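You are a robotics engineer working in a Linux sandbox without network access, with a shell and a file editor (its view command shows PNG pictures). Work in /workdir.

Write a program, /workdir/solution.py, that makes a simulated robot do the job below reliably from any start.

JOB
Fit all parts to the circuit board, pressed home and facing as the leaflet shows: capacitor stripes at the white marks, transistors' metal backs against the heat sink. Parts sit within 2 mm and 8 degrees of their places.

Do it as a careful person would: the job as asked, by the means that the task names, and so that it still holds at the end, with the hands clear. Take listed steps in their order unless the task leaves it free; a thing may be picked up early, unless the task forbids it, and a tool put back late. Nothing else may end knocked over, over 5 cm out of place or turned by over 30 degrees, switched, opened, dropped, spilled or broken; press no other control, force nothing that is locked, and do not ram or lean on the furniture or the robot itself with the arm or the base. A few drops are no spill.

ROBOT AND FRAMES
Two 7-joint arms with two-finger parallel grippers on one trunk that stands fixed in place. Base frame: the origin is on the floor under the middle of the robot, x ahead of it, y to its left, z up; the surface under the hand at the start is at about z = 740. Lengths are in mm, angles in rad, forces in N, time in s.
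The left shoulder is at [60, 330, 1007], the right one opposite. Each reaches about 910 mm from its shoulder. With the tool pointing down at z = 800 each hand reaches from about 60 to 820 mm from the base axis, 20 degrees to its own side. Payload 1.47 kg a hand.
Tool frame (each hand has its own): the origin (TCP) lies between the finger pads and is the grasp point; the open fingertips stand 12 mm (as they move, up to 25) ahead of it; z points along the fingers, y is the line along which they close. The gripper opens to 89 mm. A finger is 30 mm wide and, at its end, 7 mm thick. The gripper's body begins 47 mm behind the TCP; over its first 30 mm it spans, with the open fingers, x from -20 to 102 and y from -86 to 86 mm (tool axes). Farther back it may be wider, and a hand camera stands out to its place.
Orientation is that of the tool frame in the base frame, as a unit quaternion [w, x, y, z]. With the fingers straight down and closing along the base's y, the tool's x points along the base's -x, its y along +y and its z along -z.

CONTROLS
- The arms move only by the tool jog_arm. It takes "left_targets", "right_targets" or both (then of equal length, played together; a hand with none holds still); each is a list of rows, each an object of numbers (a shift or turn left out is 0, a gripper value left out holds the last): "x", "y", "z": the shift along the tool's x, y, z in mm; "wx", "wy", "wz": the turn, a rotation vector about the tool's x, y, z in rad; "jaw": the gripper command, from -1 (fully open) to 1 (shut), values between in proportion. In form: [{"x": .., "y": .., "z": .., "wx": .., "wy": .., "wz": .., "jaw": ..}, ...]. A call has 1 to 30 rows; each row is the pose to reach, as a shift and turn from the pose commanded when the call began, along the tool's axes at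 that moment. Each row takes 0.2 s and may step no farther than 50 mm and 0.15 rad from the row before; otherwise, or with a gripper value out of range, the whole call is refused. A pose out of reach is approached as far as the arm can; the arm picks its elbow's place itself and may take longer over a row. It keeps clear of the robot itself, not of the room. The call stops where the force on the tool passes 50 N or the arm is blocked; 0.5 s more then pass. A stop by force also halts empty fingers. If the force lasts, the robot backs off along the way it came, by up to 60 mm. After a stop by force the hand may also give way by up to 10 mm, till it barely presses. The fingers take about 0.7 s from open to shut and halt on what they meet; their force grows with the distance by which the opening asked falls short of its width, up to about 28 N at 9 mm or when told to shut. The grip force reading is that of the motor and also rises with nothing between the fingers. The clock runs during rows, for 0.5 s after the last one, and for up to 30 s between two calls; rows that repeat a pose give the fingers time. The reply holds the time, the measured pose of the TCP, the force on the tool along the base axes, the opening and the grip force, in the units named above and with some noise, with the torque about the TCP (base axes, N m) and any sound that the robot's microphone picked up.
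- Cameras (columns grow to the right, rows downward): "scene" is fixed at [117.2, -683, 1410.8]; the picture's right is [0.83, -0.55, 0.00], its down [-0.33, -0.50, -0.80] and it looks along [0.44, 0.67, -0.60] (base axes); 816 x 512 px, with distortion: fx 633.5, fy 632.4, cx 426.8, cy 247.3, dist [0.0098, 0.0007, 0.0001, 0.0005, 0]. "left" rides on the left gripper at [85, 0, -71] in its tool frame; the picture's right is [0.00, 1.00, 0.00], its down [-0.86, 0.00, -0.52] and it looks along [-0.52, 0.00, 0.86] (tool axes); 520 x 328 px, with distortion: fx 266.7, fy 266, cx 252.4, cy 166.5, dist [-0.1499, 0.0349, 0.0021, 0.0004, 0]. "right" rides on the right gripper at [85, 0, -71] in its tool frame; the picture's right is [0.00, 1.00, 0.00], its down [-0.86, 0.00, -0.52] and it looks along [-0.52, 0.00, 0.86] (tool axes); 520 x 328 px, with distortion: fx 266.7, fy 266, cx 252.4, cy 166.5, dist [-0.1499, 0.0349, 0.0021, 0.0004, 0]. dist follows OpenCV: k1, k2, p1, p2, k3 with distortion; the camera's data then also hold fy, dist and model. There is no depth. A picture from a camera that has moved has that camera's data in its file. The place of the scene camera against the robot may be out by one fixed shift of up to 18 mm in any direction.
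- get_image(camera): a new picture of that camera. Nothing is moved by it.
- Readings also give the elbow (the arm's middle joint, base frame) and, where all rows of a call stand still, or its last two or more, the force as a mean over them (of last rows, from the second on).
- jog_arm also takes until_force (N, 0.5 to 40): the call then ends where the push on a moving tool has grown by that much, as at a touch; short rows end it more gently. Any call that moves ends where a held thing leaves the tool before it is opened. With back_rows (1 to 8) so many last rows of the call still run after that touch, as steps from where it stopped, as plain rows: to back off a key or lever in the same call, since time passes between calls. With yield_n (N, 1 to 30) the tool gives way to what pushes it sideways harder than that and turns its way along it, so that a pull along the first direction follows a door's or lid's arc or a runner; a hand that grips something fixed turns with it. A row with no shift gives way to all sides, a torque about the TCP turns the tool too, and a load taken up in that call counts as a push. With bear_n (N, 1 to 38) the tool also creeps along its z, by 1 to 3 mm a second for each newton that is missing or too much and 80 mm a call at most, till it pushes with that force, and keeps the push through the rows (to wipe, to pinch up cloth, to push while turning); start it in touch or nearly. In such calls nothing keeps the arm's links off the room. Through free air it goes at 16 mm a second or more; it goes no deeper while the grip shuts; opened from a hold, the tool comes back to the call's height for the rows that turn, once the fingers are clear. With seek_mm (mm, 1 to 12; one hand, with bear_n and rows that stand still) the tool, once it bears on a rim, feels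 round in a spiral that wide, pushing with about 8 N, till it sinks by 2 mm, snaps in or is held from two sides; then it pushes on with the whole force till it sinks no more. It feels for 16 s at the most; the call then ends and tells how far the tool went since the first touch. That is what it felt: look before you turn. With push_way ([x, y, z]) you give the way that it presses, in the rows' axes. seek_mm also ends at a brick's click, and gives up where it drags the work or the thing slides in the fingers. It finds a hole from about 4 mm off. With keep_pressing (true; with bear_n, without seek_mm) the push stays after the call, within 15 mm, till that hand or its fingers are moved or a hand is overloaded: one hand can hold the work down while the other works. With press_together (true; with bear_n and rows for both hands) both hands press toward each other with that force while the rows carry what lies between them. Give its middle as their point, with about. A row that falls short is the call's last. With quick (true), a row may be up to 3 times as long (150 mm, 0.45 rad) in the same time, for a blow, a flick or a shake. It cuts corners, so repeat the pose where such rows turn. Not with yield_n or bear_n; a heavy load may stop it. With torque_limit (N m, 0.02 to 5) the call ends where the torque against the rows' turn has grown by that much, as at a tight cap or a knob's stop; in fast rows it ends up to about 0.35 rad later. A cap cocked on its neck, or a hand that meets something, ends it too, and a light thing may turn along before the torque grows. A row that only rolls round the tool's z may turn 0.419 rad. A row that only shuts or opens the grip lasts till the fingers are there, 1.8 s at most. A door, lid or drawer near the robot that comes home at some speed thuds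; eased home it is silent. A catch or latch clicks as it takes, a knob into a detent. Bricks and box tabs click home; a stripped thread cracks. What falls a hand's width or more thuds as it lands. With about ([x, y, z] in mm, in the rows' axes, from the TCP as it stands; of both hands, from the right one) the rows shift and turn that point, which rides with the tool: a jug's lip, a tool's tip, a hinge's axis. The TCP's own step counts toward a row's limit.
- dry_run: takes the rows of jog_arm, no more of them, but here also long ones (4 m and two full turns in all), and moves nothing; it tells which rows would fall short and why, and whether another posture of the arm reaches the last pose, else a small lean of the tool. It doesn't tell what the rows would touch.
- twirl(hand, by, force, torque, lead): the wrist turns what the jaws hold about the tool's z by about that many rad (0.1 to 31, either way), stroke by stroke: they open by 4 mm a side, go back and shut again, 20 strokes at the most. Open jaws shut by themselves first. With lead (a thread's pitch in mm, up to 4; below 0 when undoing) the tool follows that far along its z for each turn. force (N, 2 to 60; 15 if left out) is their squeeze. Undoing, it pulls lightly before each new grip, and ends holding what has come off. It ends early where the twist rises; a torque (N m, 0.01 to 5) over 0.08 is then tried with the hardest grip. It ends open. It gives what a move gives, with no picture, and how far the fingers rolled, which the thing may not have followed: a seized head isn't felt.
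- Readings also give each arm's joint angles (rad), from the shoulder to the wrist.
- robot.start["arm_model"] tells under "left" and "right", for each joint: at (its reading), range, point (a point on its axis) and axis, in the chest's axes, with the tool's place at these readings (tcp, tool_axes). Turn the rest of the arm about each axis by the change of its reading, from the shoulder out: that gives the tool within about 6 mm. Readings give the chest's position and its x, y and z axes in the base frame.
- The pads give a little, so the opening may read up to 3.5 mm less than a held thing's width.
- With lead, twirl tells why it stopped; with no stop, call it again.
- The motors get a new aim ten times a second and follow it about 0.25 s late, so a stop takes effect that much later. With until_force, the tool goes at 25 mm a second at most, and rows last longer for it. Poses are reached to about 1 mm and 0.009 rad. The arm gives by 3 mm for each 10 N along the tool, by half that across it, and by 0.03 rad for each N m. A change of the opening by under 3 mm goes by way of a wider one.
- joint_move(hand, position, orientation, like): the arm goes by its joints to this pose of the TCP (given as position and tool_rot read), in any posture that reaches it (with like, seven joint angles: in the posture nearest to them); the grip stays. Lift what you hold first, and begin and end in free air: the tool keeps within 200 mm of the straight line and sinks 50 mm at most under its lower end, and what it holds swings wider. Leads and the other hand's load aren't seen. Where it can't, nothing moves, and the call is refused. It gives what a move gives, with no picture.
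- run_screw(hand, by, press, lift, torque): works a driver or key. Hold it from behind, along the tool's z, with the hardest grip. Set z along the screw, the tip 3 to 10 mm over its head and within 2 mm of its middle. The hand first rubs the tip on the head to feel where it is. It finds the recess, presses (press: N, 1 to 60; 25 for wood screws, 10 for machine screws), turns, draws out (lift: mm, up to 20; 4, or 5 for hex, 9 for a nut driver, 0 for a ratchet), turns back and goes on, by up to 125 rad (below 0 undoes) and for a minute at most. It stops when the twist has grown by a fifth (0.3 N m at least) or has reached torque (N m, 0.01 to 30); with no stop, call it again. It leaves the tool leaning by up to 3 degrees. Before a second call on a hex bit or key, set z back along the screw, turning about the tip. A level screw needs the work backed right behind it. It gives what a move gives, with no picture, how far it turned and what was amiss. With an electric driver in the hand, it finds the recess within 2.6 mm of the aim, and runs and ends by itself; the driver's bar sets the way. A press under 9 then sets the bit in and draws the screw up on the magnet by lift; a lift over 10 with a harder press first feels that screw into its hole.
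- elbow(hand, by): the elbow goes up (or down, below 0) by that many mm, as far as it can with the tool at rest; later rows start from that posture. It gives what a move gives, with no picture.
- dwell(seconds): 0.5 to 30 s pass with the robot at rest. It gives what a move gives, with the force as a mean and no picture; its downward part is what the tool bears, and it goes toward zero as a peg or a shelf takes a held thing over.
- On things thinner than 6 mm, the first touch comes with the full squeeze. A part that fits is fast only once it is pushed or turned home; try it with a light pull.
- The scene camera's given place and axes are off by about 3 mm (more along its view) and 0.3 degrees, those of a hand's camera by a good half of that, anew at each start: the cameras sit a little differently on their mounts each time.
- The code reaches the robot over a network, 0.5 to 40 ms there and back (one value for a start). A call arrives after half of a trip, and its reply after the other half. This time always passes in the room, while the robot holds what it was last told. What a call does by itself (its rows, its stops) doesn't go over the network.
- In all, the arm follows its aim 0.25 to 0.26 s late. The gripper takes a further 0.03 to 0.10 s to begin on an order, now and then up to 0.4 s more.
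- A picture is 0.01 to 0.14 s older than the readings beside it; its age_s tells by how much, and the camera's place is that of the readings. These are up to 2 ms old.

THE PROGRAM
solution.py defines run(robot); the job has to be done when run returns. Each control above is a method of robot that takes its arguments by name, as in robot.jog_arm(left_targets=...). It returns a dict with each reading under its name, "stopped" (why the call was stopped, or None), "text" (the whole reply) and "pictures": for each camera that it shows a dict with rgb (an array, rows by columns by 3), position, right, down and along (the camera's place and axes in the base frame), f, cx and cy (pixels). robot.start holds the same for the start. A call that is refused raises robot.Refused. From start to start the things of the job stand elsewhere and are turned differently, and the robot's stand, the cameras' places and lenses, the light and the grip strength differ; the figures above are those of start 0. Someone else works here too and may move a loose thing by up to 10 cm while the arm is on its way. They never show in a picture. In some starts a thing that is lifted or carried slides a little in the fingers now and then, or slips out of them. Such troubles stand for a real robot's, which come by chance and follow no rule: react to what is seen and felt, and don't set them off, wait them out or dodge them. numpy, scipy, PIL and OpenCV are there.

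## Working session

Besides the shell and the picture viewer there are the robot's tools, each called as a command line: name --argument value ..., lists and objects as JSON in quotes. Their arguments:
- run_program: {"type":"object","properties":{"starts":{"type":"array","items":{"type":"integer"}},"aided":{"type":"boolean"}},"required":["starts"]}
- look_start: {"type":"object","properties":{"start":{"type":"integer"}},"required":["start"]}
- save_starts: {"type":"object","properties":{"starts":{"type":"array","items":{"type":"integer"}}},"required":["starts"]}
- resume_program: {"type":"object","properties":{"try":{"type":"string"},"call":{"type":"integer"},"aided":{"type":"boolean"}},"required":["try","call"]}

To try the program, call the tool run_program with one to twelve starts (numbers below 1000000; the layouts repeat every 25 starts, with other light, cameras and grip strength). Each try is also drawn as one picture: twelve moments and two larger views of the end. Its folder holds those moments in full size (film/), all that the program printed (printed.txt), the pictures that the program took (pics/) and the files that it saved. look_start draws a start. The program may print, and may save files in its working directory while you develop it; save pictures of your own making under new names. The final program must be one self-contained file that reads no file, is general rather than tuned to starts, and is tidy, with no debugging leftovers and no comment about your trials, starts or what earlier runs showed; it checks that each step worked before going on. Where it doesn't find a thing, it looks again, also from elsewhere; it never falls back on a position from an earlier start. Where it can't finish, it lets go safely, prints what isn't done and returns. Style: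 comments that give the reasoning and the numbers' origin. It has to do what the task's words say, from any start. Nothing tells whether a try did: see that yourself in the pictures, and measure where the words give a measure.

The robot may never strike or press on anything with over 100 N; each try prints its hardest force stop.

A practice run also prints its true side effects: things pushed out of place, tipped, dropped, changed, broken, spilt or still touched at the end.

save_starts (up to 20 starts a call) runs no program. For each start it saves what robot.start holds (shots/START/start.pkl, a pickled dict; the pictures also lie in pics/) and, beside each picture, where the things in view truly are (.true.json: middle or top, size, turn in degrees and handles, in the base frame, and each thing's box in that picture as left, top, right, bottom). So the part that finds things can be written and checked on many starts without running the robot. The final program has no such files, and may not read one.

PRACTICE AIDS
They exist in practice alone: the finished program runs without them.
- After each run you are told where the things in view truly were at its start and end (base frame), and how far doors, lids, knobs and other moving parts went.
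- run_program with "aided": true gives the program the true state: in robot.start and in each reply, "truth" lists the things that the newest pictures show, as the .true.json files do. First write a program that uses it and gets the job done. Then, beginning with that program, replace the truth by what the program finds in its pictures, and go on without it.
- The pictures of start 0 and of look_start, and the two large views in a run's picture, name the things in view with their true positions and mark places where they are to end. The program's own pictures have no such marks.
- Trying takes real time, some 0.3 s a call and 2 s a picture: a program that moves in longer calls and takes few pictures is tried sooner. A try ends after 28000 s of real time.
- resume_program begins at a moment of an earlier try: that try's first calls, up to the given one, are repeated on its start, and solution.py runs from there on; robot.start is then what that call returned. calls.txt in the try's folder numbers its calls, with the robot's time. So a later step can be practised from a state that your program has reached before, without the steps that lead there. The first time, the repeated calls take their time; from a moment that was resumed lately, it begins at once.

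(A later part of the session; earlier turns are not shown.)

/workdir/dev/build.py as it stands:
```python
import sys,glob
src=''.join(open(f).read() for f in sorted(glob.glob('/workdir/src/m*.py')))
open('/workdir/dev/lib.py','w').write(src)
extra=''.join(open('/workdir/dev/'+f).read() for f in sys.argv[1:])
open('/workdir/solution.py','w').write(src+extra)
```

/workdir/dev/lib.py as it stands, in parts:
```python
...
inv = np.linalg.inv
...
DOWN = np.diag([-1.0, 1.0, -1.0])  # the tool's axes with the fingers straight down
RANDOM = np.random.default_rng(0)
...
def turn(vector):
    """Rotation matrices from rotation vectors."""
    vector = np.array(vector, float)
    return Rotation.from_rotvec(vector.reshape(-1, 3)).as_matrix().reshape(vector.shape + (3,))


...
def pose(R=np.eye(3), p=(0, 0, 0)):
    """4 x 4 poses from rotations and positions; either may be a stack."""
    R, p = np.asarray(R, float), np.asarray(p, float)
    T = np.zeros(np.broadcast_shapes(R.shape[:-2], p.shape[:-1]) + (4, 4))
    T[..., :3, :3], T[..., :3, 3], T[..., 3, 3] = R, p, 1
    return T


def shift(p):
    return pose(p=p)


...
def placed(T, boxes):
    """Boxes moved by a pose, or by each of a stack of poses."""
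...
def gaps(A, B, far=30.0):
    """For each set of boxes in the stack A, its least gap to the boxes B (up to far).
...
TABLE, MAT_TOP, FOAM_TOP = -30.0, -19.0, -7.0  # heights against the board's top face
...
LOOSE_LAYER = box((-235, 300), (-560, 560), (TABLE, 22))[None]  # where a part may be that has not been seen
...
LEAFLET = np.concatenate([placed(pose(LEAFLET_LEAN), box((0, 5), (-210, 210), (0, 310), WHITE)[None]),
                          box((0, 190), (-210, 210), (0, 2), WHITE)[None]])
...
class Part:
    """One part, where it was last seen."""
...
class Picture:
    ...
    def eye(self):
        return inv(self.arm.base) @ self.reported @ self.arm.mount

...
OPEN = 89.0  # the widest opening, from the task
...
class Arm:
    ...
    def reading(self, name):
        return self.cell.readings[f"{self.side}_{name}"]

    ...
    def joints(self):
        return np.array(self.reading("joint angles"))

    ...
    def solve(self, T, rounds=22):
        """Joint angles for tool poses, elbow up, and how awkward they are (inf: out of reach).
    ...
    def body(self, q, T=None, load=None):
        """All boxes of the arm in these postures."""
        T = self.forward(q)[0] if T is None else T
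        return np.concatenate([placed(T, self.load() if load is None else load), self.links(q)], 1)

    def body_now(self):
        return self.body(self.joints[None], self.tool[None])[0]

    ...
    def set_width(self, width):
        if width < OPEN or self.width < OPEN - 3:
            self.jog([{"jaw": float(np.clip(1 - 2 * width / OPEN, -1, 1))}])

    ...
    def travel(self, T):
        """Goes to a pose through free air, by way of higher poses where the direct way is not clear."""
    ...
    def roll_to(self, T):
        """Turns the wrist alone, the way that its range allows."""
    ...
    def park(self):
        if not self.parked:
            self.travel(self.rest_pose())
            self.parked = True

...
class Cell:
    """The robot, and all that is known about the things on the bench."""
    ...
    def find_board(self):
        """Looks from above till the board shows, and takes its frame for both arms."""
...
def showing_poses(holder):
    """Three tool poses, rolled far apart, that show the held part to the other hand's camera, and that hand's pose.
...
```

run_program --starts '[8,18]' --aided true

```text
start 8: the program ran to its end; ended at 1514 s after 821 calls; force stops 0; side effects: pcb capacitor2 is still touched; picture: runs/012_start8/film.png
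truly, at the start (base frame, mm): power transistor middle [440.0, 286.0, 771.0], turned -90.0 degrees; power transistor middle [440.0, 238.0, 771.0], turned -90.0 degrees; power transistor middle [440.0, 190.0, 771.0], turned 90.0 degrees; power transistor middle [440.0, 142.0, 771.0], turned -90.0 degrees; heat sink middle [528.0, 270.0, 778.0], turned 138.0 degrees; capacitor middle [621.0, -193.0, 753.0], turned 86.0 degrees; capacitor middle [597.0, -322.0, 753.0], turned -174.0 degrees; capacitor middle [629.0, -365.0, 753.0], turned -145.0 degrees; choke coil middle [300.0, -100.0, 759.0], turned 45.0 degrees; relay middle [260.0, -192.0, 768.0], turned 22.0 degrees; screw terminal middle [297.0, 143.0, 758.0], turned 136.0 degrees; screw terminal middle [557.0, 142.0, 758.0], turned 71.0 degrees; logic card middle [374.0, 146.0, 772.0], turned -90.0 degrees; orange blade fuse middle [552.0, -202.0, 760.0], turned 103.0 degrees; yellow blade fuse middle [337.0, 10.0, 755.0], turned -123.0 degrees; circuit board fixture middle [445.0, -39.0, 766.0], turned -90.0 degrees
truly, at the end (base frame, mm): power transistor middle [315.0, 294.0, 753.0], turned -173.0 degrees; power transistor middle [439.0, -242.0, 765.0], turned -157.0 degrees; power transistor middle [347.0, -241.0, 765.0], turned -11.0 degrees; power transistor middle [434.0, 165.0, 765.0], turned -7.0 degrees; heat sink middle [497.0, -39.0, 785.0], turned -90.0 degrees; capacitor middle [443.0, 1.0, 783.0], turned -90.0 degrees; capacitor middle [443.0, 40.0, 784.0], turned -90.0 degrees; capacitor middle [410.0, -32.0, 873.0], turned 164.0 degrees; choke coil middle [300.0, -100.0, 759.0], turned 44.0 degrees; relay middle [260.0, -192.0, 768.0], turned 22.0 degrees; screw terminal middle [297.0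, 143.0, 758.0], turned 136.0 degrees; screw terminal middle [557.0, 142.0, 758.0], turned 71.0 degrees; logic card middle [374.0, 146.0, 772.0], turned -90.0 degrees; orange blade fuse middle [556.0, -171.0, 755.0], turned 90.0 degrees; yellow blade fuse middle [338.0, 10.0, 755.0], turned -123.0 degrees; circuit board fixture middle [445.0, -39.0, 766.0], turned -90.0 degrees
Not fitted: the transistor; no hand can get at it.
Not fitted: the transistor; no hand can get at it.
Not fitted: the transistor; no hand can get at it.
Not fitted: the transistor; no hand can get at it.
cent call last):
  File "solution.py", line 2106, in run
    try: _run(robot)
         ~~~~^^^^^^^
  File "solution.py", line 1991, in run
    reason = fill(cell, kind, home)
  File "solution.py", line 2022, in w
    try: r=f(*a,**k)
           ~^^^^^^^^
  File "solution.py", line 1982, in fill
    recover(cell)
    ~~~~~~~^^^^^^
  File "solution.py", line 2022, in w
    try: r=f(*a,**k)
           ~^^^^^^^^
  File "solution.py", line 1965, in recover
    lay_down(arm)
    ~~~~~~~~^^^^^
  File "solution.py", line 2022, in w
    try: r=f(*a,**k)
           ~^^^^^^^^
  File "solution.py", line 1924, in lay_down
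    arm.other.park()
    ~~~~~~~~~~~~~~^^
  File "solution.py", line 1307, in park
    self.travel(self.rest_pose())
    ~~~~~~~~~~~^^^^^^^^^^^^^^^^^^
  File "solution.py", line 1267, in travel
    raise Setback("no free way for the arm")
<run_path>.Setback: no free way for the arm

sim 1514 real 2443 cpu 340 MB 445 calls 802 insp 21 | transistor1@133 inspect: a pose is out of reach | transistor1@174 inspect: no free way for the arm | transistor1@217 inspect: the wrist could not be turned | transistor1@262 inspect: no free way for the arm | transistor1@283 best_pick: no hand can get at it | transistor1@295 best_pick: no hand can get at it | transistor2@305 best_pick: no hand can get at it | transistor2@314 best_pick: no hand can get at it | transistor2@322 best_pick: no hand can get at it | transistor2@335 best_pick: no hand can get at it | transistor2@345 best_pick: no hand can get at it | transistor2@355 best_pick: no hand can get at it | transistor3@366 best_pick: no hand can get at it | transistor3@377 best_pick: no hand can get at it | transistor3@387 best_pick: no hand can get at it | transistor3@396 best_pick: no hand can get at it | transistor3@406 best_pick: no hand can get at it | transistor3@418 best_pick: n

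start 18: the program ran to its end; ended at 762 s after 398 calls; force stops 0; side effects: pcb capacitor1 is still touched; picture: runs/012_start18/film.png
truly, at the start (base frame, mm): power transistor middle [440.0, 286.0, 771.0], turned -90.0 degrees; power transistor middle [440.0, 238.0, 771.0], turned -90.0 degrees; power transistor middle [440.0, 190.0, 771.0], turned 90.0 degrees; power transistor middle [440.0, 142.0, 771.0], turned -90.0 degrees; heat sink middle [604.0, 173.0, 763.0], turned 90.0 degrees; capacitor middle [572.0, -177.0, 764.0], turned -157.0 degrees; capacitor middle [596.0, -293.0, 752.0], turned -104.0 degrees; capacitor middle [570.0, -426.0, 759.0], turned 19.0 degrees; choke coil middle [302.0, -284.0, 759.0], turned -41.0 degrees; relay middle [607.0, -146.0, 757.0], turned 27.0 degrees; screw terminal middle [249.0, 171.0, 758.0], turned 55.0 degrees; screw terminal middle [416.0, 357.0, 747.0], turned -29.0 degrees; logic card middle [374.0, 146.0, 772.0], turned -90.0 degrees; orange blade fuse middle [589.0, -232.0, 751.0], turned 7.0 degrees; yellow blade fuse middle [271.0, -41.0, 755.0], turned -52.0 degrees; circuit board fixture middle [445.0, -39.0, 766.0], turned -90.0 degrees
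truly, at the end (base frame, mm): power transistor middle [430.0, -278.0, 765.0], turned -125.0 degrees; power transistor middle [385.0, 224.0, 765.0], turned 89.0 degrees; power transistor middle [365.0, -250.0, 765.0], turned -89.0 degrees; power transistor middle [505.0, 155.0, 765.0], turned -106.0 degrees; heat sink middle [497.0, -39.0, 785.0], turned -90.0 degrees; capacitor middle [572.0, -177.0, 764.0], turned -157.0 degrees; capacitor middle [407.0, -32.0, 870.0], turned 17.0 degrees; capacitor middle [570.0, -426.0, 759.0], turned 19.0 degrees; choke coil middle [302.0, -284.0, 759.0], turned -41.0 degrees; relay middle [607.0, -146.0, 757.0], turned 27.0 degrees; screw terminal middle [249.0, 171.0, 758.0], turned 55.0 degrees; screw terminal middle [416.0, 357.0, 747.0], turned -29.0 degrees; logic card middle [374.0, 146.0, 772.0], turned -90.0 degrees; orange blade fuse middle [589.0, -232.0, 751.0], turned 6.0 degrees; yellow blade fuse middle [271.0, -41.0, 755.0], turned -52.0 degrees; circuit board fixture middle [445.0, -39.0, 766.0], turned -90.0 degrees
Not fitted: the transistor; it is not where it was seen.
Not fitted: the transistor; it is not where it was seen.
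Not fitted: the transistor; the wrist could not be turned.
Not fitted: the transistor; it is not where it was seen.
cent call last):
  File "solution.py", line 2106, in run
    try: _run(robot)
         ~~~~^^^^^^^
  File "solution.py", line 1991, in run
    reason = fill(cell, kind, home)
  File "solution.py", line 2022, in w
    try: r=f(*a,**k)
           ~^^^^^^^^
  File "solution.py", line 1982, in fill
    recover(cell)
    ~~~~~~~^^^^^^
  File "solution.py", line 2022, in w
    try: r=f(*a,**k)
           ~^^^^^^^^
  File "solution.py", line 1965, in recover
    lay_down(arm)
    ~~~~~~~~^^^^^
  File "solution.py", line 2022, in w
    try: r=f(*a,**k)
           ~^^^^^^^^
  File "solution.py", line 1924, in lay_down
    arm.other.park()
    ~~~~~~~~~~~~~~^^
  File "solution.py", line 1307, in park
    self.travel(self.rest_pose())
    ~~~~~~~~~~~^^^^^^^^^^^^^^^^^^
  File "solution.py", line 1267, in travel
    raise Setback("no free way for the arm")
<run_path>.Setback: no free way for the arm

sim 762 real 1267 cpu 219 MB 389 calls 392 insp 8 | transistor1@134 inspect: no free way for the arm | transistor1@180 inspect: the wrist could not be turned | transistor1@225 inspect: no free way for the arm | transistor1@266 inspect: the wrist could not be turned | transistor1@289 look_at: it is not where it was seen | transistor1@303 look_at: it is not where it was seen | transistor2@315 look_at: it is not where it was seen | transistor2@331 best_pick: no hand can get at it | transistor2@341 best_pick: no hand can get at it | transistor2@354 look_at: it is not where it was seen | transistor2@367 best_pick: no hand can get at it | transistor2@376 look_at: it is not where it was seen | transistor3@388 best_pick: no hand can get at it | transistor3@398 best_pick: no hand can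 get at it | transistor3@412 best_pick: no hand can get at it | transistor3@425 look_at: it is not where it was seen | transistor3@437 best_pick: no hand can get at it
```

```bash
cd /workdir; sed -n 1,75p runs/012_start8/log.txt | cut -c1-330
```

```text
    21   overview right
    57   overview left
    77   = find_leaflet [199. 106. -30.] 4.31
    77   = find_parts heat sink [ 83. 309.  12.] q1.6 ERR[-0.5  0.3  0.5] yaw0 tilt0(0); capacitor [ 153. -286.  -17.] q1.4 ERR[ 0.5 -0.1  0.2] yaw-1 tilt2(90); capacitor [ 186. -329.  -18.] q1.7 ERR[ 0.9 -0.3 -1. ] yaw-5 tilt-3(90); capacitor [ 179. -155.  -17.] q1.7 ERR[ 0.  -0.4 -0.2] yaw1 tilt0(90); terminal [108. 182. -12.]
    77  fill ######## transistor1 cpu 69 real 185 call 62
    77   look_at transistor [ -5. 229.   8.] z[0.04 0.   1.  ]
   115    = locate heat sink q1.45 c2.08[2.1 2.1] o0.51 lead54 d[ 1.4 -0.5 -0.5] 0.8deg ERR[ 0.9 -0.2 -0. ] yaw1 tilt1(0)
   115    = locate transistor q1.40 c1.54[1.8 0.8 1.9] o0.49 lead176 d[0.  0.6 0.9] 7.4deg ERR[-0.3  0.3  0.8] yaw-3 tilt2(0)
   115    = locate transistor q1.31 c0.92[0.8 1.8 0.1] o0.46 lead186 d[-0.5  0.1  0.2] 2.1deg ERR[-0.4 -0.3  0.9] yaw1 tilt2(0)
   115    = find_parts transistor [ -6. 325.   8.] q1.5 ERR[-0.3 -0.2  1. ] yaw-5 tilt2(0); transistor [ -5. 181.   7.] q1.3 ERR[ 0.  -0.4  0.3] yaw2 tilt3(0)
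   115   pick_up left w5.0 cost0.5 z[ 0. -0. -1.] y[-1. -0.  0.] tip[ 0. -0.  5.] lean2
   124    = aim d[0. 0. 0.] 0.0deg q1.77 c1.11[1.1] o0.62 lead0 ERR[-0.4 -0.3  0.9] yaw1 tilt2(0)
   130    = close_on width 4.8 of 5.0 off [-0.2  1.   0.2]
   133   inspect left
   133    SETBACK a pose is out of reach
   133   recover 
   133    lay_down 
   138     #78 jog_arm left F [0.2, 0.0, -0.4] w 4.8 [-100.9 -214.3    0.6] stopped in row 8 (left hand): FORCE
   138     let_go 
   142   look_at transistor [ -6. 277.   8.] z[-0.03  0.01  1.  ]
   155    = locate heat sink q1.13 c2.11[2.  2.2 2. ] o0.40 lead319 d[-0.5  0.3  0.1] 0.9deg ERR[0.4 0.1 0.1] yaw1 tilt1(0)
   155    = locate transistor q1.39 c1.23[0. 2. 2.] o0.49 lead155 d[ 0.3 -0.3 -0.5] 5.3deg ERR[ 0.3 -0.4  0.5] yaw-1 tilt5(0)
   155    = locate transistor q1.35 c0.99[-0.3  1.7  1.7] o0.47 lead196 d[ 0.1 -0.7 -0.2] 6.2deg ERR[-0.2 -0.3  0.6] yaw3 tilt2(0)
   155   pick_up left w5.0 cost0.5 z[ 0. -0. -1.] y[-1. -0.  0.] tip[ 0. -0.  5.] lean2
   166    = aim d[0. 0. 0.] 0.0deg q1.40 c1.46[1.5] o0.49 lead0 ERR[-0.2 -0.3  0.6] yaw3 tilt2(0)
   171    = close_on width 4.9 of 5.0 off [-0.5  0.3  0.8]
   174   inspect left
   174    SETBACK no free way for the arm
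   174   recover 
   174    lay_down 
   181     #97 jog_arm left F [0.0, -0.8, 0.3] w 4.9 [  -0.1 -217.5    0.3] stopped in row 8 (left hand): FORCE
   181     let_go 
   185   look_at transistor [ -5. 325.   7.] z[-0.08 -0.    1.  ]
   194    = locate heat sink q1.33 c2.01[2.2 1.8 1.9] o0.47 lead388 d[-0.9  0.5  0.5] 0.7deg ERR[-0.5  0.6  0.6] yaw0 tilt0(0)
   194    = locate transistor q1.47 c1.40[1.7 1.1 0.9] o0.51 lead150 d[-0.8  0.5  0.5] 5.1deg ERR[-0.9  0.3  1. ] yaw1 tilt2(0)
   194   pick_up left w5.0 cost0.5 z[ 0. -0. -1.] y[-1. -0.  0.] tip[ 0. -0.  5.] lean2
   203    = aim d[0. 0. 0.] 0.0deg q1.75 c1.63[1.6] o0.61 lead0 ERR[-0.9  0.3  1. ] yaw1 tilt2(0)
   208    = close_on width 5.4 of 5.0 off [-0.2 -0.5  0.2]
   212   inspect left
   217    REFUSED joint_move it found no way there; nothing moved
   217    SETBACK the wrist could not be turned
   217   recover 
   217    lay_down 
   225     #121 jog_arm left F [0.0, 0.6, 0.2] w 4.6 [-104.   297.9    0.4] stopped in row 8 (left hand): FORCE
   225     let_go 
   229   look_at transistor [ -5. 181.   7.] z[-0.05  0.03  1.  ]
   238    = locate logic card q1.48 c2.10[1.1 2.3 1.9] o0.52 lead575 d[ 0.5 -0.7  0.7] 1.1deg ERR[ 0.2  0.  -0.2] yaw-1 tilt3(0)
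   238    = locate transistor q1.47 c0.88[ 2.  -0.1  1.1] o0.54 lead193 d[0.1 0.3 0.5] 8.7deg ERR[-0.1  0.1  0.8] yaw-7 tilt1(0)
   238   pick_up left w5.0 cost0.5 z[ 0. -0. -1.] y[-1. -0.  0.] tip[ 0. -0.  5.] lean1
   246    = aim d[-0.1  0.5 -0.9] 0.0deg q1.56 c1.65[1.6] o0.55 lead0 ERR[-0.2  0.6 -0.1] yaw-7 tilt1(0)
   253    = close_on width 5.2 of 5.0 off [ 0.4 -0.4 -0.3]
   256   inspect left
   256    REFUSED joint_move it found no way there; nothing moved
   257    REFUSED joint_move it found no way there; nothing moved
   260    REFUSED joint_move it found no way there; nothing moved
   262    REFUSED joint_move it found no way there; nothing moved
   262    SETBACK no free way for the arm
   262   recover 
   262    lay_down 
   267     #143 jog_arm left F [0.6, 0.0, 1.1] w 4.7 [ -3.8 219.6  -0.8] stopped in row 8 (left hand): FORCE
   267     let_go 
   271   look_at transistor [-101. -214.   16.] z[-0. -0.  1.]
   283    = locate transistor q1.85 c1.96[1.7 2.  1.9] o0.65 lead473 d[  4.5  17.8 -20. ] 89.8deg ERR[ 0.4 -0.4  0.9] yaw-0 tilt-0(90)
   283    SETBACK no hand can get at it
   283   recover 
   283   look_at transistor [ -96. -197.   -4.] z[0.19 0.98 0.01]
   295    = locate transistor q1.77 c1.93[1.9 1.6 2. ] o0.62 lead407 d[ 0.2  0.1 -0. ] 4.0deg ERR[ 0.5 -0.3  0.9] yaw-1 tilt-1(90)
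   295    SETBACK no hand can get at it
   295   recover 
   295  fill ######## transistor2 cpu 99 real 514 call 158
   295   look_at transistor [ -96. -196.   -4.] z[0.2  0.98 0.01]
   305    = locate transistor q1.75 c1.92[2.1 1.7 1.8] o0.61 lead407 d[-0.3 -0.2 -0.2] 6.3deg ERR[ 0.3 -0.6  0.8] yaw-1 tilt-0(90)
   305    SETBACK no hand can get at it
   305   recover 
   305   look_at transistor [ -97. -197.   -4.] z[0.2  0.98 0.  ]
```

```bash
cd /workdir; awk '/######## heat/{p=1} p' runs/012_start8/log.txt | grep -v "find_parts" | cut -c1-290 | head -110
```

```text
   476  fill ######## heat sink1 cpu 151 real 813 call 267
   476   look_at heat sink [ 83. 310.  13.] z[-0.  0.  1.]
   492    = locate transistor q-1.79 c-1.07[-1.6 -1.  -0.6] o0.21 lead22 d[  6.2 -12.8  -9.8] 158.0deg ERR[3.9 3.3 5. ] yaw-156 tilt-54(90)
   492    = locate heat sink q1.43 c2.06[2.2 1.9 2.1] o0.50 lead545 d[ 0.3 -0.4 -0.2] 0.3deg ERR[-0.2  0.2  0.4] yaw0 tilt0(0)
   492   pick_up left w19.4 cost0.8 z[ 0. -0. -1.] y[1. 0. 0.] tip[ 0.  -0.  16.6] lean0
   500    = aim d[-0.1 -0.2 -0.5] 0.0deg q1.68 c2.52[2.5] o0.59 lead0 ERR[-0.3 -0.  -0. ] yaw0 tilt0(0)
   506    = close_on width 20.0 of 19.4 off [-0.2 -0.2  0. ]
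   509   inspect left
   509    REFUSED joint_move it found no way there; nothing moved
   514    REFUSED joint_move it found no way there; nothing moved
   518    REFUSED joint_move it found no way there; nothing moved
   520    REFUSED joint_move it found no way there; nothing moved
   520    SETBACK no free way for the arm
   520   recover 
   520    lay_down 
   526     #288 jog_arm left F [-0.3, 0.4, 1.7] w 20.0 [ 39.3 251.2   1.2] stopped in row 8 (left hand): FORCE
   526     let_go 
   530   look_at heat sink [ 39. 251.  20.] z[0. 0. 1.]
   540    = locate terminal q1.41 c1.83[1.7 2.1 1.6] o0.58 lead45 d[ 0.1 -0.  -0.2] 1.2deg ERR[-1.3  0.2 -0.2] yaw-0 tilt-3(90)
   540    = locate logic card q1.22 c1.59[1.6] o0.61 lead454 d[-0.2  1.6 -0.5] 2.5deg ERR[-0.   1.5 -0.8] yaw-0 tilt3(0)
   540    = locate transistor q-1.91 c-1.14[-1.2 -0.1 -0.9] o0.15 lead14 d[29.2  0.8 -5.8] 137.2deg ERR[37.6 13.8  8.5] yaw-135 tilt-62(90)
   540    = locate heat sink q0.22 c0.34[0.4 0.  0.5] o0.08 lead541 d[-28.7   1.8  -3.2] 163.7deg ERR[5.7 1.5 7.2] yaw167 tilt-62(90)
   540    SETBACK it is not where it was seen
   540   recover 
   540    overview left
   586    overview right
   608    overview left
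   653    overview right
   677   look_at heat sink [ -2. 252.   7.] z[-1.    0.07  0.02]
   719    = locate logic card q1.53 c1.98[2.  2.3 0.8] o0.55 lead540 d[-0.4  0.1 -1.3] 6.6deg ERR[-0.5  0.2 -1.2] yaw-1 tilt6(0)
   719    = locate heat sink q1.57 c2.04[2.1 1.6 2.5] o0.57 lead543 d[ 0.1  0.  -0.1] 1.1deg ERR[-0.5 -0.2  0.6] yaw0 tilt-0(90)
   719   pick_up left w37.6 cost4.9 z[1. 0. 0.] y[ 0. -0. -1.] tip[ 7.9 36.  18.8] lean2
   731    = aim d[0.  0.8 1.1] 0.0deg q1.94 c2.82[2.8] o0.68 lead0 ERR[-0.4  0.7  1.7] yaw0 tilt-0(90)
   738    = close_on width 38.0 of 37.6 off [0.5 0.2 0.2]
   741   inspect left
   756    = fit_in_hand q1.81 c2.36[2.8 2.2 2.  2.2] o0.63 lead425 d[0.2 0.3 1.2] 0.3deg w39.0 y[-0. -0. -1.]
   756   = inspect ERR[-0.4 -0.2 -0.3] yaw1 tilt0(74)
   756   hand_over from left w19.4 cost3.7 z[ 0. -0. -1.] y[-1. -0.  0.] tip[ 0.   0.  25.6] at [-103.  112.   77.]
   756    REFUSED joint_move it found no way there; nothing moved
   759    REFUSED joint_move it found no way there; nothing moved
   759    REFUSED joint_move it found no way there; nothing moved
   767    SETBACK no free way for the arm
   767   recover 
   767    lay_down 
   776     #405 jog_arm left F [0.2, -0.5, 0.8] w 38.0 [  -6.  -265.7    8.1] stopped in row 7 (left hand): FORCE
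   776     let_go 
   780   look_at heat sink [  13. -263.    8.] z[0.98 0.21 0.  ]
   791    = locate transistor q2.04 c1.38[1.5 1.2] o0.71 lead231 d[-0.4  0.2 -0.2] 2.3deg ERR[ 0.2 -0.1  0.1] yaw-3 tilt-2(90)
   791    = locate heat sink q1.72 c2.48[2.8 2.2 2.4] o0.60 lead510 d[-1.2  0.2 -1.8] 1.9deg ERR[ 0.2 -0.2  0.1] yaw-0 tilt0(90)
   791   pick_up right w37.6 cost7.5 z[ 0.9 -0.5  0. ] y[-0. -0. -1.] tip[-3.4 43.6 18.8] lean28
   809    = aim d[-0.1 -0.1  0.7] 0.0deg q1.97 c2.85[2.9] o0.69 lead0 ERR[ 0.1 -0.3  0.8] yaw-0 tilt0(90)
   814    = close_on width 38.2 of 37.6 off [-0.5 -0.4 -0.8]
   818   inspect right
   833    = fit_in_hand q1.45 c1.89[2.7 1.8 2.  0.2] o0.53 lead223 d[ 0.6 -0.7  0.1] 0.7deg w39.2 y[-0.   -0.01 -1.  ]
   833   = inspect ERR[-1.2 -0.9  1.1] yaw-0 tilt-1(82)
   833   hand_over from right w19.4 cost3.4 z[ 0. -0. -1.] y[1. 0. 0.] tip[ 0.  -0.  16.6] at [-103.  -12.   77.]
   844    = aim d[ 0.5 -0.1 -1.7] 0.0deg q1.41 c2.34[2.3] o0.49 lead0 ERR[ 0.  -1.5 -0.2] yaw0 tilt-0(45)
   849    = close_on width 20.2 of 19.4 off [ 0.1 -0.5  0.4]
   849    let_go 
   854   inspect left
   866    REFUSED joint_move it found no way there; nothing moved
   866    SETBACK the wrist could not be turned
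   866   recover 
   866    lay_down 
   878     #456 jog_arm left F [-0.4, -0.4, -1.3] w 20.2 [-18.6 286.4   0.6] stopped in row 8 (left hand): FORCE
   878     let_go 
   882   look_at heat sink [-19. 286.  19.] z[-0.  0.  1.]
   893    = locate logic card q1.23 c1.60[2.  0.9 1.3] o0.51 lead-34 d[-0.1 -0.  -1.7] 8.7deg ERR[-1.1  0.1 -2.9] yaw0 tilt2(0)
   893    = locate transistor q1.30 c0.95[0.8 0.9 1. ] o0.45 lead145 d[ 1.3 -0.4  0.9] 10.4deg ERR[ 0.9 -0.1  1.7] yaw-1 tilt5(90)
   893    = locate heat sink q1.48 c1.92[0.9 2.  2.8] o0.61 lead597 d[ 12.4 -32.7 -15.9] 89.9deg ERR[-0.8 -0.6  0.4] yaw-0 tilt-0(90)
   893   pick_up left w37.6 cost9.1 z[0.9 0.5 0. ] y[ 0. -0. -1.] tip[ -3.4 -43.6  18.8] lean30
   904    = aim d[-0.1 -0.3  0.5] 0.0deg q1.45 c2.48[2.5] o0.51 lead0 ERR[-0.9 -0.9  0.9] yaw-0 tilt-0(90)
   910    = close_on width 37.9 of 37.6 off [ 0.6 -0.3  0.4]
   913   inspect left
   927    = fit_in_hand q1.12 c1.45[0.3 2.2 1.  1.4] o0.63 lead271 d[-1.5 -0.   1. ] 0.4deg w38.9 y[ 0.  0. -1.]
   927   = inspect ERR[0.8 0.2 0.2] yaw1 tilt-1(56)
   927   hand_over from left w19.4 cost3.4 z[ 0. -0. -1.] y[-1. -0.  0.] tip[ 0.  -0.  16.6] at [-110.  109.   74.]
   934    = aim d[-0.1  0.1 -0.5] 0.0deg q1.68 c2.18[2.2] o0.65 lead0 ERR[0.2 0.1 0.5] yaw-0 tilt-0(30)
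   940    = close_on width 20.0 of 19.4 off [ 0.2 -0.4 -0.6]
   940    let_go 
   947   inspect right
   955    REFUSED joint_move it found no way there; nothing moved
   955    SETBACK the wrist could not be turned
   955   recover 
   955    lay_down 
   966     #502 jog_arm right F [0.0, -0.5, -1.8] w 20.0 [   8.1 -279.9    1.7] stopped in row 8 (right hand): FORCE
   966     let_go 
   970   look_at heat sink [   8. -280.   21.] z[0. 0. 1.]
   980    = locate heat sink q1.87 c2.43[2.5 2.4 2.4] o0.69 lead513 d[ -6.5  30.1 -17.3] 89.7deg ERR[ 0.8 -0.5  0.5] yaw-0 tilt-0(90)
   980   pick_up right w37.6 cost10.9 z[1. 0. 0.] y[ 0. -0. -1.] tip[  6.3 -36.   18.8] lean0
   990    = aim d[ 0.1 -0.3 -0.3] 0.0deg q2.08 c2.71[2.7] o0.75 lead0 ERR[ 0.9 -0.8  0.2] yaw-0 tilt-0(90)
   996    = close_on width 38.2 of 37.6 off [ 0.5 -0.8  0.5]
   999   inspect right
  1013    = fit_in_hand q1.24 c1.62[2.7 1.2 1.3 1.3] o0.53 lead246 d[-0.9 -0.4  0.6] 0.6deg w39.2 y[-0.    0.01 -1.  ]
  1013   = inspect ERR[-1.1  0.2 -0. ] yaw0 tilt-0(114)
  1013   hand_over from right w19.4 cost3.7 z[ 0. -0. -1.] y[1. 0. 0.] tip[ 0.   0.  25.6] at [-117.  -11.   77.]
  1023    = aim d[ 0.2  0.  -0.2] 0.0deg q1.57 c2.04[2.] o0.65 lead0 ERR[ 0.1 -0.6 -0.8] yaw0 tilt0(45)
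  1028    = close_on width 20.0 of 19.4 off [-0.  -0.4  0. ]
  1028    let_go 
  1035   inspect left
  1050    = fit_in_hand q1.68 c2.18[2.2 2.3 2.3 1.8] o0.62 lead497 d[-0.3 -0.4 -1.5] 0.4deg w21.0 y[ 1. -0. -0.]
  1050   = inspect ERR[-0.3 -0.1  0.7] yaw0 tilt-0(54)
  1050   press_home left lean0
  1058    #549 joint_move left F [0.4, 0.2, -1.7] w 20.0 [  6.3  38.8 162.1] 
  1059    #550 joint_move left F [-0.2, -0.1, -1.4] w 20.0 [51.7 -0.3 52.6] 
  1061    #551 jog_arm left F [0.8, -0.2, -1.6] w 20.0 [52.7  0.2 14. ] 
  1062    #552 jog_arm left F [0.1, -0.3, -1.7] w 20.0 [51.5  0.8 10.4] 
  1064    #553 jog_arm left F [-0.5, -0.1, 0.4] w 20.0 [52.5  0.5  0.5] heard: snap stopped in row 8 (left hand): FORCE
  1064   = press_home True [0.5 0.5 0.5] 0.3deg
  1064   let_go 
```

```bash
cd /workdir; awk '/######## capacitor1/{p=1} p' runs/012_start8/log.txt | grep -v "find_parts" | cut -c1-250 | grep -v "^ *File\|^  *[~^]" | head -90; grep -h "REFUSED" runs/012_*/log.txt | cut -c8- | sed 's/^ *//' | sort | uniq -c
```

```text
  1079  fill ######## capacitor1 cpu 295 real 1760 call 562
  1079   look_at capacitor [ 180. -155.  -18.] z[ 1.   -0.07 -0.04]
  1094    = locate orange fuse q1.93 c2.51[2.4 2.5 2.5] o0.69 lead605 d[0.3 0.1 0.2] 179.7deg ERR[0.7 0.2 0.5] yaw-0 tilt-0(109)
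  1094    = locate capacitor q1.58 c2.06[2.1 1.4 2.7] o0.56 lead233 d[-1.   0.3  0.5] 2.4deg ERR[ 0.2 -0.2 -0.3] yaw0 tilt0(90)
  1094   pick_up right w25.0 cost5.0 z[-0.9 -0.5 -0. ] y[-0.5  0.9 -0. ] tip[-4.3 -2.5 -0.5] lean1
  1102    = aim d[-1.2 -0.1 -3.3] 0.0deg q1.67 c2.17[2.2] o0.61 lead0 ERR[-1.  -0.3 -3.6] yaw0 tilt0(90)
  1107    = close_on width 24.5 of 25.0 off [-0.2 -0.1 -0.1]
  1110   inspect right
  1112    REFUSED joint_move it found no way there; nothing moved
  1113    REFUSED joint_move it found no way there; nothing moved
  1114    REFUSED joint_move it found no way there; nothing moved
  1114    SETBACK no free way for the arm
  1114   recover 
  1114    lay_down 
  1119     let_go 
  1123   look_at capacitor [ 153. -284.  -18.] z[ 0.13 -0.99 -0.  ]
  1134    = locate capacitor q1.65 c2.55[2.5 2.3 2.7] o0.58 lead219 d[-0.5  0.   0.2] 7.1deg ERR[ 0.4  0.2 -1. ] yaw-0 tilt0(90)
  1134    = locate capacitor q1.53 c1.99[2.3 1.7 1.8] o0.60 lead492 d[ 0.1 -2.   0.7] 1.6deg ERR[ 0.4 -0.1 -0.3] yaw-0 tilt0(90)
  1134   pick_up right w25.0 cost7.5 z[ 0.8 -0.5 -0.3] y[-0.5 -0.9  0. ] tip[ 0.  -0.   4.3] lean19
  1142    = aim d[-0.7  2.3 -2.4] 0.0deg q1.03 c1.34[1.3] o0.65 lead0 ERR[-0.3  2.2 -2.8] yaw-0 tilt0(90)
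  1148    = close_on width 24.7 of 25.0 off [ 0.2 -0.4 -2.3]
  1151   inspect right
  1166    = fit_in_hand q1.18 c1.53[0.5 2.2 1.7 2. ] o0.53 lead99 d[ 2.3 -0.3 -3.5] 1.3deg w25.7 y[-0.52 -0.85 -0.  ]
  1166   = inspect ERR[-0.9 -0.6  1. ] yaw5 tilt0(49)
  1166   hand_over from right w25.0 cost4.6 z[-0.2  0.2 -1. ] y[-0.7 -0.7 -0. ] tip[ 1.4 -1.4 23.5] at [-44. 192.  77.]
  1172    = aim d[0. 0. 0.] 0.0deg q1.69 c2.45[2.5] o0.59 lead0 ERR[-1.6 -0.1  1.1] yaw5 tilt1(33)
  1177    = close_on width 24.6 of 25.0 off [ 0.6 -0.5 -0.4]
  1177    let_go 
  1184   inspect left
  1201    = fit_in_hand q1.27 c1.65[1.  1.5 2.3 1.8] o0.57 lead349 d[ 0.1 -0.2 -1. ] 1.3deg w25.6 y[-0.69 -0.73  0.  ]
  1201   = inspect ERR[-0.3  0.2  1.1] yaw2 tilt-1(59)
  1201   press_home left lean15
  1206    #633 joint_move left F [0.4, 0.0, -0.1] w 24.6 [-1.7 80.2 52.5] 
  1209    #634 jog_arm left F [0.3, 0.5, 0.8] w 24.6 [-1.9 80.3 12.1] 
  1210    #635 jog_arm left F [-0.8, -0.1, -0.5] w 24.6 [-2.4 79.6  9. ] 
  1212    #636 jog_arm left F [-0.1, 0.8, 2.0] w 24.6 [ 1.3 77.3  5.8] stopped in row 7 (left hand): FORCE
  1223    #637 jog_arm left F [-1.4, 0.4, 0.9] w 24.6 [ 0.5 78.4 -0.2] stopped in row 2 (left hand): it sank and bears again, or is held from two sides; the commanded pose is now the measured one
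  1223   = press_home True [ 2.5 -1.6 -0.2] 2.2deg
  1223   let_go 
  1227   check_fitted 
  1237    = locate capacitor q0.09 c0.12[ 0.6  0.6 -0.8] o0.53 lead200 d[-0.1 -1.4  1. ] 5.9deg ERR[-0.2 -0.   0.1] yaw3 tilt1(4)
  1237  fill ######## capacitor2 cpu 313 real 2008 call 646
  1237   look_at capacitor [ 186. -328.  -18.] z[ 0.57 -0.82 -0.  ]
  1251    = locate capacitor q1.39 c2.17[1.7 2.3 2.4] o0.49 lead92 d[ 0.  -0.1 -0.1] 2.7deg ERR[ 0.4  0.1 -1.1] yaw1 tilt1(90)
  1251   pick_up right w25.0 cost5.0 z[0.5 0.9 0. ] y[ 0.9 -0.5  0. ] tip[ 2.5  4.3 -0.5] lean5
  1258    = aim d[0. 0. 0.] 0.0deg q1.77 c2.31[2.3] o0.62 lead0 ERR[ 0.4  0.1 -1.1] yaw1 tilt1(90)
  1264    = close_on width 24.6 of 25.0 off [-0.7  1.1 -0.3]
  1267   inspect right
  1283    = fit_in_hand q1.06 c1.37[0.5 2.1 1.3 1.8] o0.45 lead253 d[-0.3  1.4 -1.2] 6.4deg w25.6 y[ 0.81 -0.59 -0.  ]
  1283   = inspect ERR[-1.1  0.2  1.1] yaw1 tilt-2(48)
  1283   hand_over from right w25.0 cost3.8 z[ 0. -0. -1.] y[-0.9 -0.5  0. ] tip[-0.  0. 19.] at [-40. -11.  78.]
  1289    = aim d[-0.5 -0.6 -1.3] 0.0deg q1.41 c1.83[1.8] o0.55 lead0 ERR[-1.5 -0.7 -0.4] yaw2 tilt-1(45)
  1294    = close_on width 24.5 of 25.0 off [0.8 0.3 0.7]
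  1294    let_go 
  1301   inspect left
  1307    REFUSED joint_move it found no way there; nothing moved
  1307    SETBACK the wrist could not be turned
  1307   recover 
  1307    lay_down 
  1317     #689 jog_arm left F [-0.7, 0.3, 0.9] w 24.3 [ 28.  316.6  -1.7] stopped in row 8 (left hand): FORCE
  1317     let_go 
  1321   look_at capacitor [ 28. 317.  14.] z[-0. -0.  1.]
  1331    = locate capacitor q-2.27 c-2.95[-3.  -2.8 -2.8] o0.08 lead-5 d[ 6.9 17.9  1. ] 50.7deg ERR[ 21.5 -69.8  30. ] yaw54 tilt-50(90)
  1331    SETBACK it is not where it was seen
  1331   recover 
  1331   look_at capacitor [ 13. 403. -18.] z[-0.04 -1.    0.03]
  1342    = locate capacitor q1.24 c2.14[2.2 2.  2.2] o0.43 lead275 d[-0.3 -0.   0. ] 3.1deg ERR[-0.3 -0.4 -0.6] yaw-0 tilt1(90)
  1342   pick_up left w25.0 cost5.0 z[-1.  0. -0.] y[ 0.  1. -0.] tip[-5.   0.  -0.5] lean3
  1350    = aim d[-0.1  1.7 -3.4] 0.0deg q1.52 c2.07[2.1] o0.53 lead0 ERR[-0.4  1.3 -4. ] yaw-0 tilt1(90)
  1356    = close_on width 24.7 of 25.0 off [-0.5  0.4 -0.4]
  1359   inspect left
  1362    SETBACK no free way for the arm
  1362   recover 
  1362    lay_down 
  1370     let_go 
  1374   look_at capacitor [ -81. -299.    9.] z[0.94 0.35 0.  ]
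  1382    = locate capacitor q1.33 c1.73[1.  1.7 2.4] o0.54 lead253 d[-2.5  8.9 -3. ] 59.1deg ERR[0.4 0.  0.8] yaw1 tilt0(90)
  1382   pick_up right w25.0 cost5.0 z[-0.5 -0.9 -0. ] y[-0.9  0.5  0. ] tip[-2.5 -4.3 -0.5] lean1
  1388    = aim d[-0.9 -0.7 -3.8] 0.0deg q1.45 c1.89[1.9] o0.61 lead0 ERR[-0.6 -0.7 -3. ] yaw1 tilt0(90)
  1394    = close_on width 24.2 of 25.0 off [-0.5  0.7 -0.2]
  1397   inspect right
  1411    = fit_in_hand q1.16 c1.51[0.7 2.1 1.9 1.5] o0.48 lead267 d[ 0.   1.2 -2. ] 2.0deg w25.2 y[-0.88  0.47 -0.  ]
  1411   = inspect ERR[-2.2  0.2 -0.6] yaw4 tilt-0(124)
  1411   hand_over from right w25.0 cost3.6 z[ 0. -0. -1.] y[-1. -0.  0.] tip[ 0.  0. 19.] at [-34. 190.  79.]
  1411    REFUSED joint_move it found no way there; nothing moved
  1425    = aim d[ 2.  -0.9  0.9] 0.0deg q1.57 c2.04[2.] o0.55 lead0 ERR[-0.1  0.1  0.8] yaw-3 tilt-0(45)
  1430    = close_on width 24.6 of 25.0 off [ 0.6 -0.4  0.2]
  1430    let_go 
  1437   inspect left
  1452    = fit_in_hand q1.46 c1.90[1.5 1.7 1.9 2.3] o0.58 lead386 d[-0.5 -0.3 -0.4] 3.5deg w25.6 y[-1.    0.05 -0.  ]
     25 REFUSED joint_move it found no way there; nothing moved
```

View /workdir/runs/012_start8/film.png

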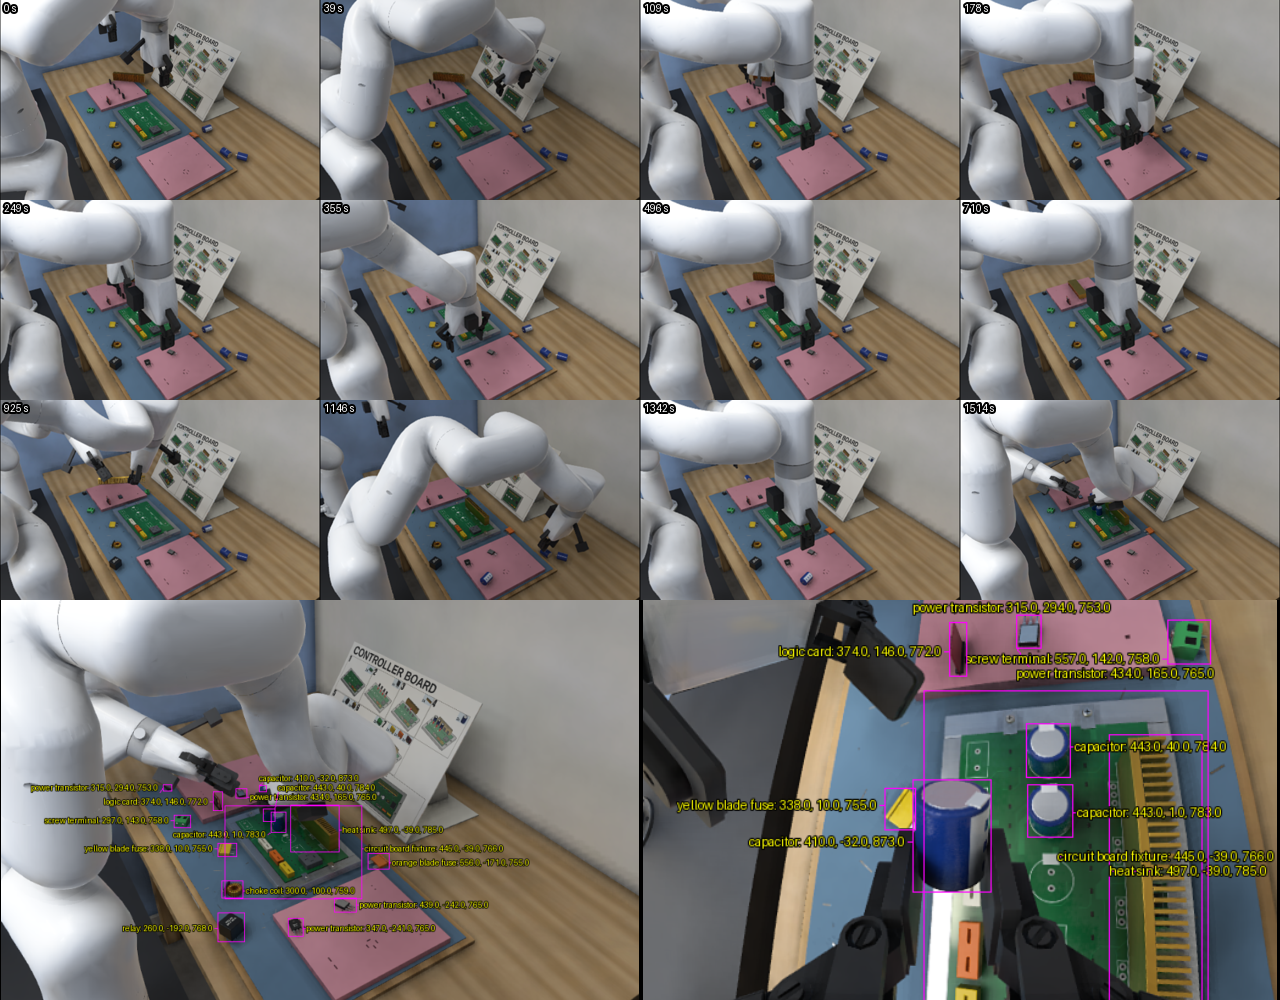

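```bash
cd /workdir; cat > dev/x_mot.py <<'E'

import pickle,time
np.set_printoptions(suppress=True,precision=2,linewidth=200)
def run(robot):
    t0=time.time(); cell=Cell(robot); log=open('log.txt','w'); rec=[]
    oc=cell.command
    def cmd(name,**k):
        q0=[a.joints for a in cell.arms]; t=time.time(); s0=cell.readings['time_s']
        try: r=oc(name,**k)
        except robot.Refused as e:
            a=getattr(cell,k['hand']); w,*xyz=k['orientation']; T=inv(a.base)@pose(Rotation.from_quat([*xyz,w]).as_matrix(),k['position']); Dd=inv(a.tool)@T
            row=dict(zip(("x","y","z","wx","wy","wz"),map(float,np.r_[Dd[:3,3],Rotation.from_matrix(Dd[:3,:3]).as_rotvec()])))
            txt=robot.dry_run(**{a.side+'_targets':[row]})['text']
            print('REFUSED',k['hand'],a.joints,'->',np.array(k['like']),'pos',np.round(a.reading('position')),np.round(k['position']),'gap other',gaps(a.body(np.array([k['like']])),a.other.body_now(),200).round(),'\n    ',txt[:330].replace('\n',' '),file=log,flush=True)
            rec.append((name,k,q0,None)); raise
        if name=='joint_move':
            a=getattr(cell,k['hand']); d=abs(a.joints-k['like']).max()
            print('ok',k['hand'],a.joints,'off %.2f'%d,'sim %.1f real %.1f'%(r['time_s']-s0,time.time()-t),'dq %.1f'%abs(q0[cell.arms.index(a)]-a.joints).max(),r['stopped'],file=log,flush=True)
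        rec.append((name,k,q0,[a.joints for a in cell.arms])); return r
    cell.command=cmd
    cell.find_board(); cell.leaflet=placed(shift((195,0,TABLE)),LEAFLET); cell.unexplored=LOOSE_LAYER
    kind=cell.kinds[2]
    for n in range(8):
        holder=cell.arms[n%2]; viewer=holder.other
        try:
            viewer.park(); holder.set_width(25)
            holder.travel(pose(turn(RANDOM.uniform(0,6.28)*Z)@DOWN,(RANDOM.uniform(-150,100),holder.sign*RANDOM.uniform(0,300),90)))
            holder.held=Part(kind,np.eye(4)); holder.grip=pose(DOWN,(0,0,42))
            poses,V=showing_poses(holder); print('-- inspect',holder.side,poses[0][:3,3],poses[0][:3,2],file=log)
            poses = poses[np.argsort(holder.solve(poses)[0][:, 6] * (1 if holder.joints[6] < 0 else -1))]
            holder.travel(poses[0]); viewer.set_width(OPEN); viewer.travel(V)
            for T in poses[1:]: holder.roll_to(T)
            viewer.park()
        except Setback as e: print('SETBACK',e,file=log,flush=True)
        holder.held=None
    pickle.dump((rec,[a.base for a in cell.arms]),open('rec.pkl','wb')); print('real',round(time.time()-t0))
E
python3 dev/build.py x_mot.py; (for i in $(seq 1 12); do sleep 15; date; free -m | sed -n 2p; ps -eo pid,rss,pcpu,args --sort=-rss | head -5 | cut -c1-150; done > /tmp/mon.txt 2>&1 &)
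```

```text
(no output)
```

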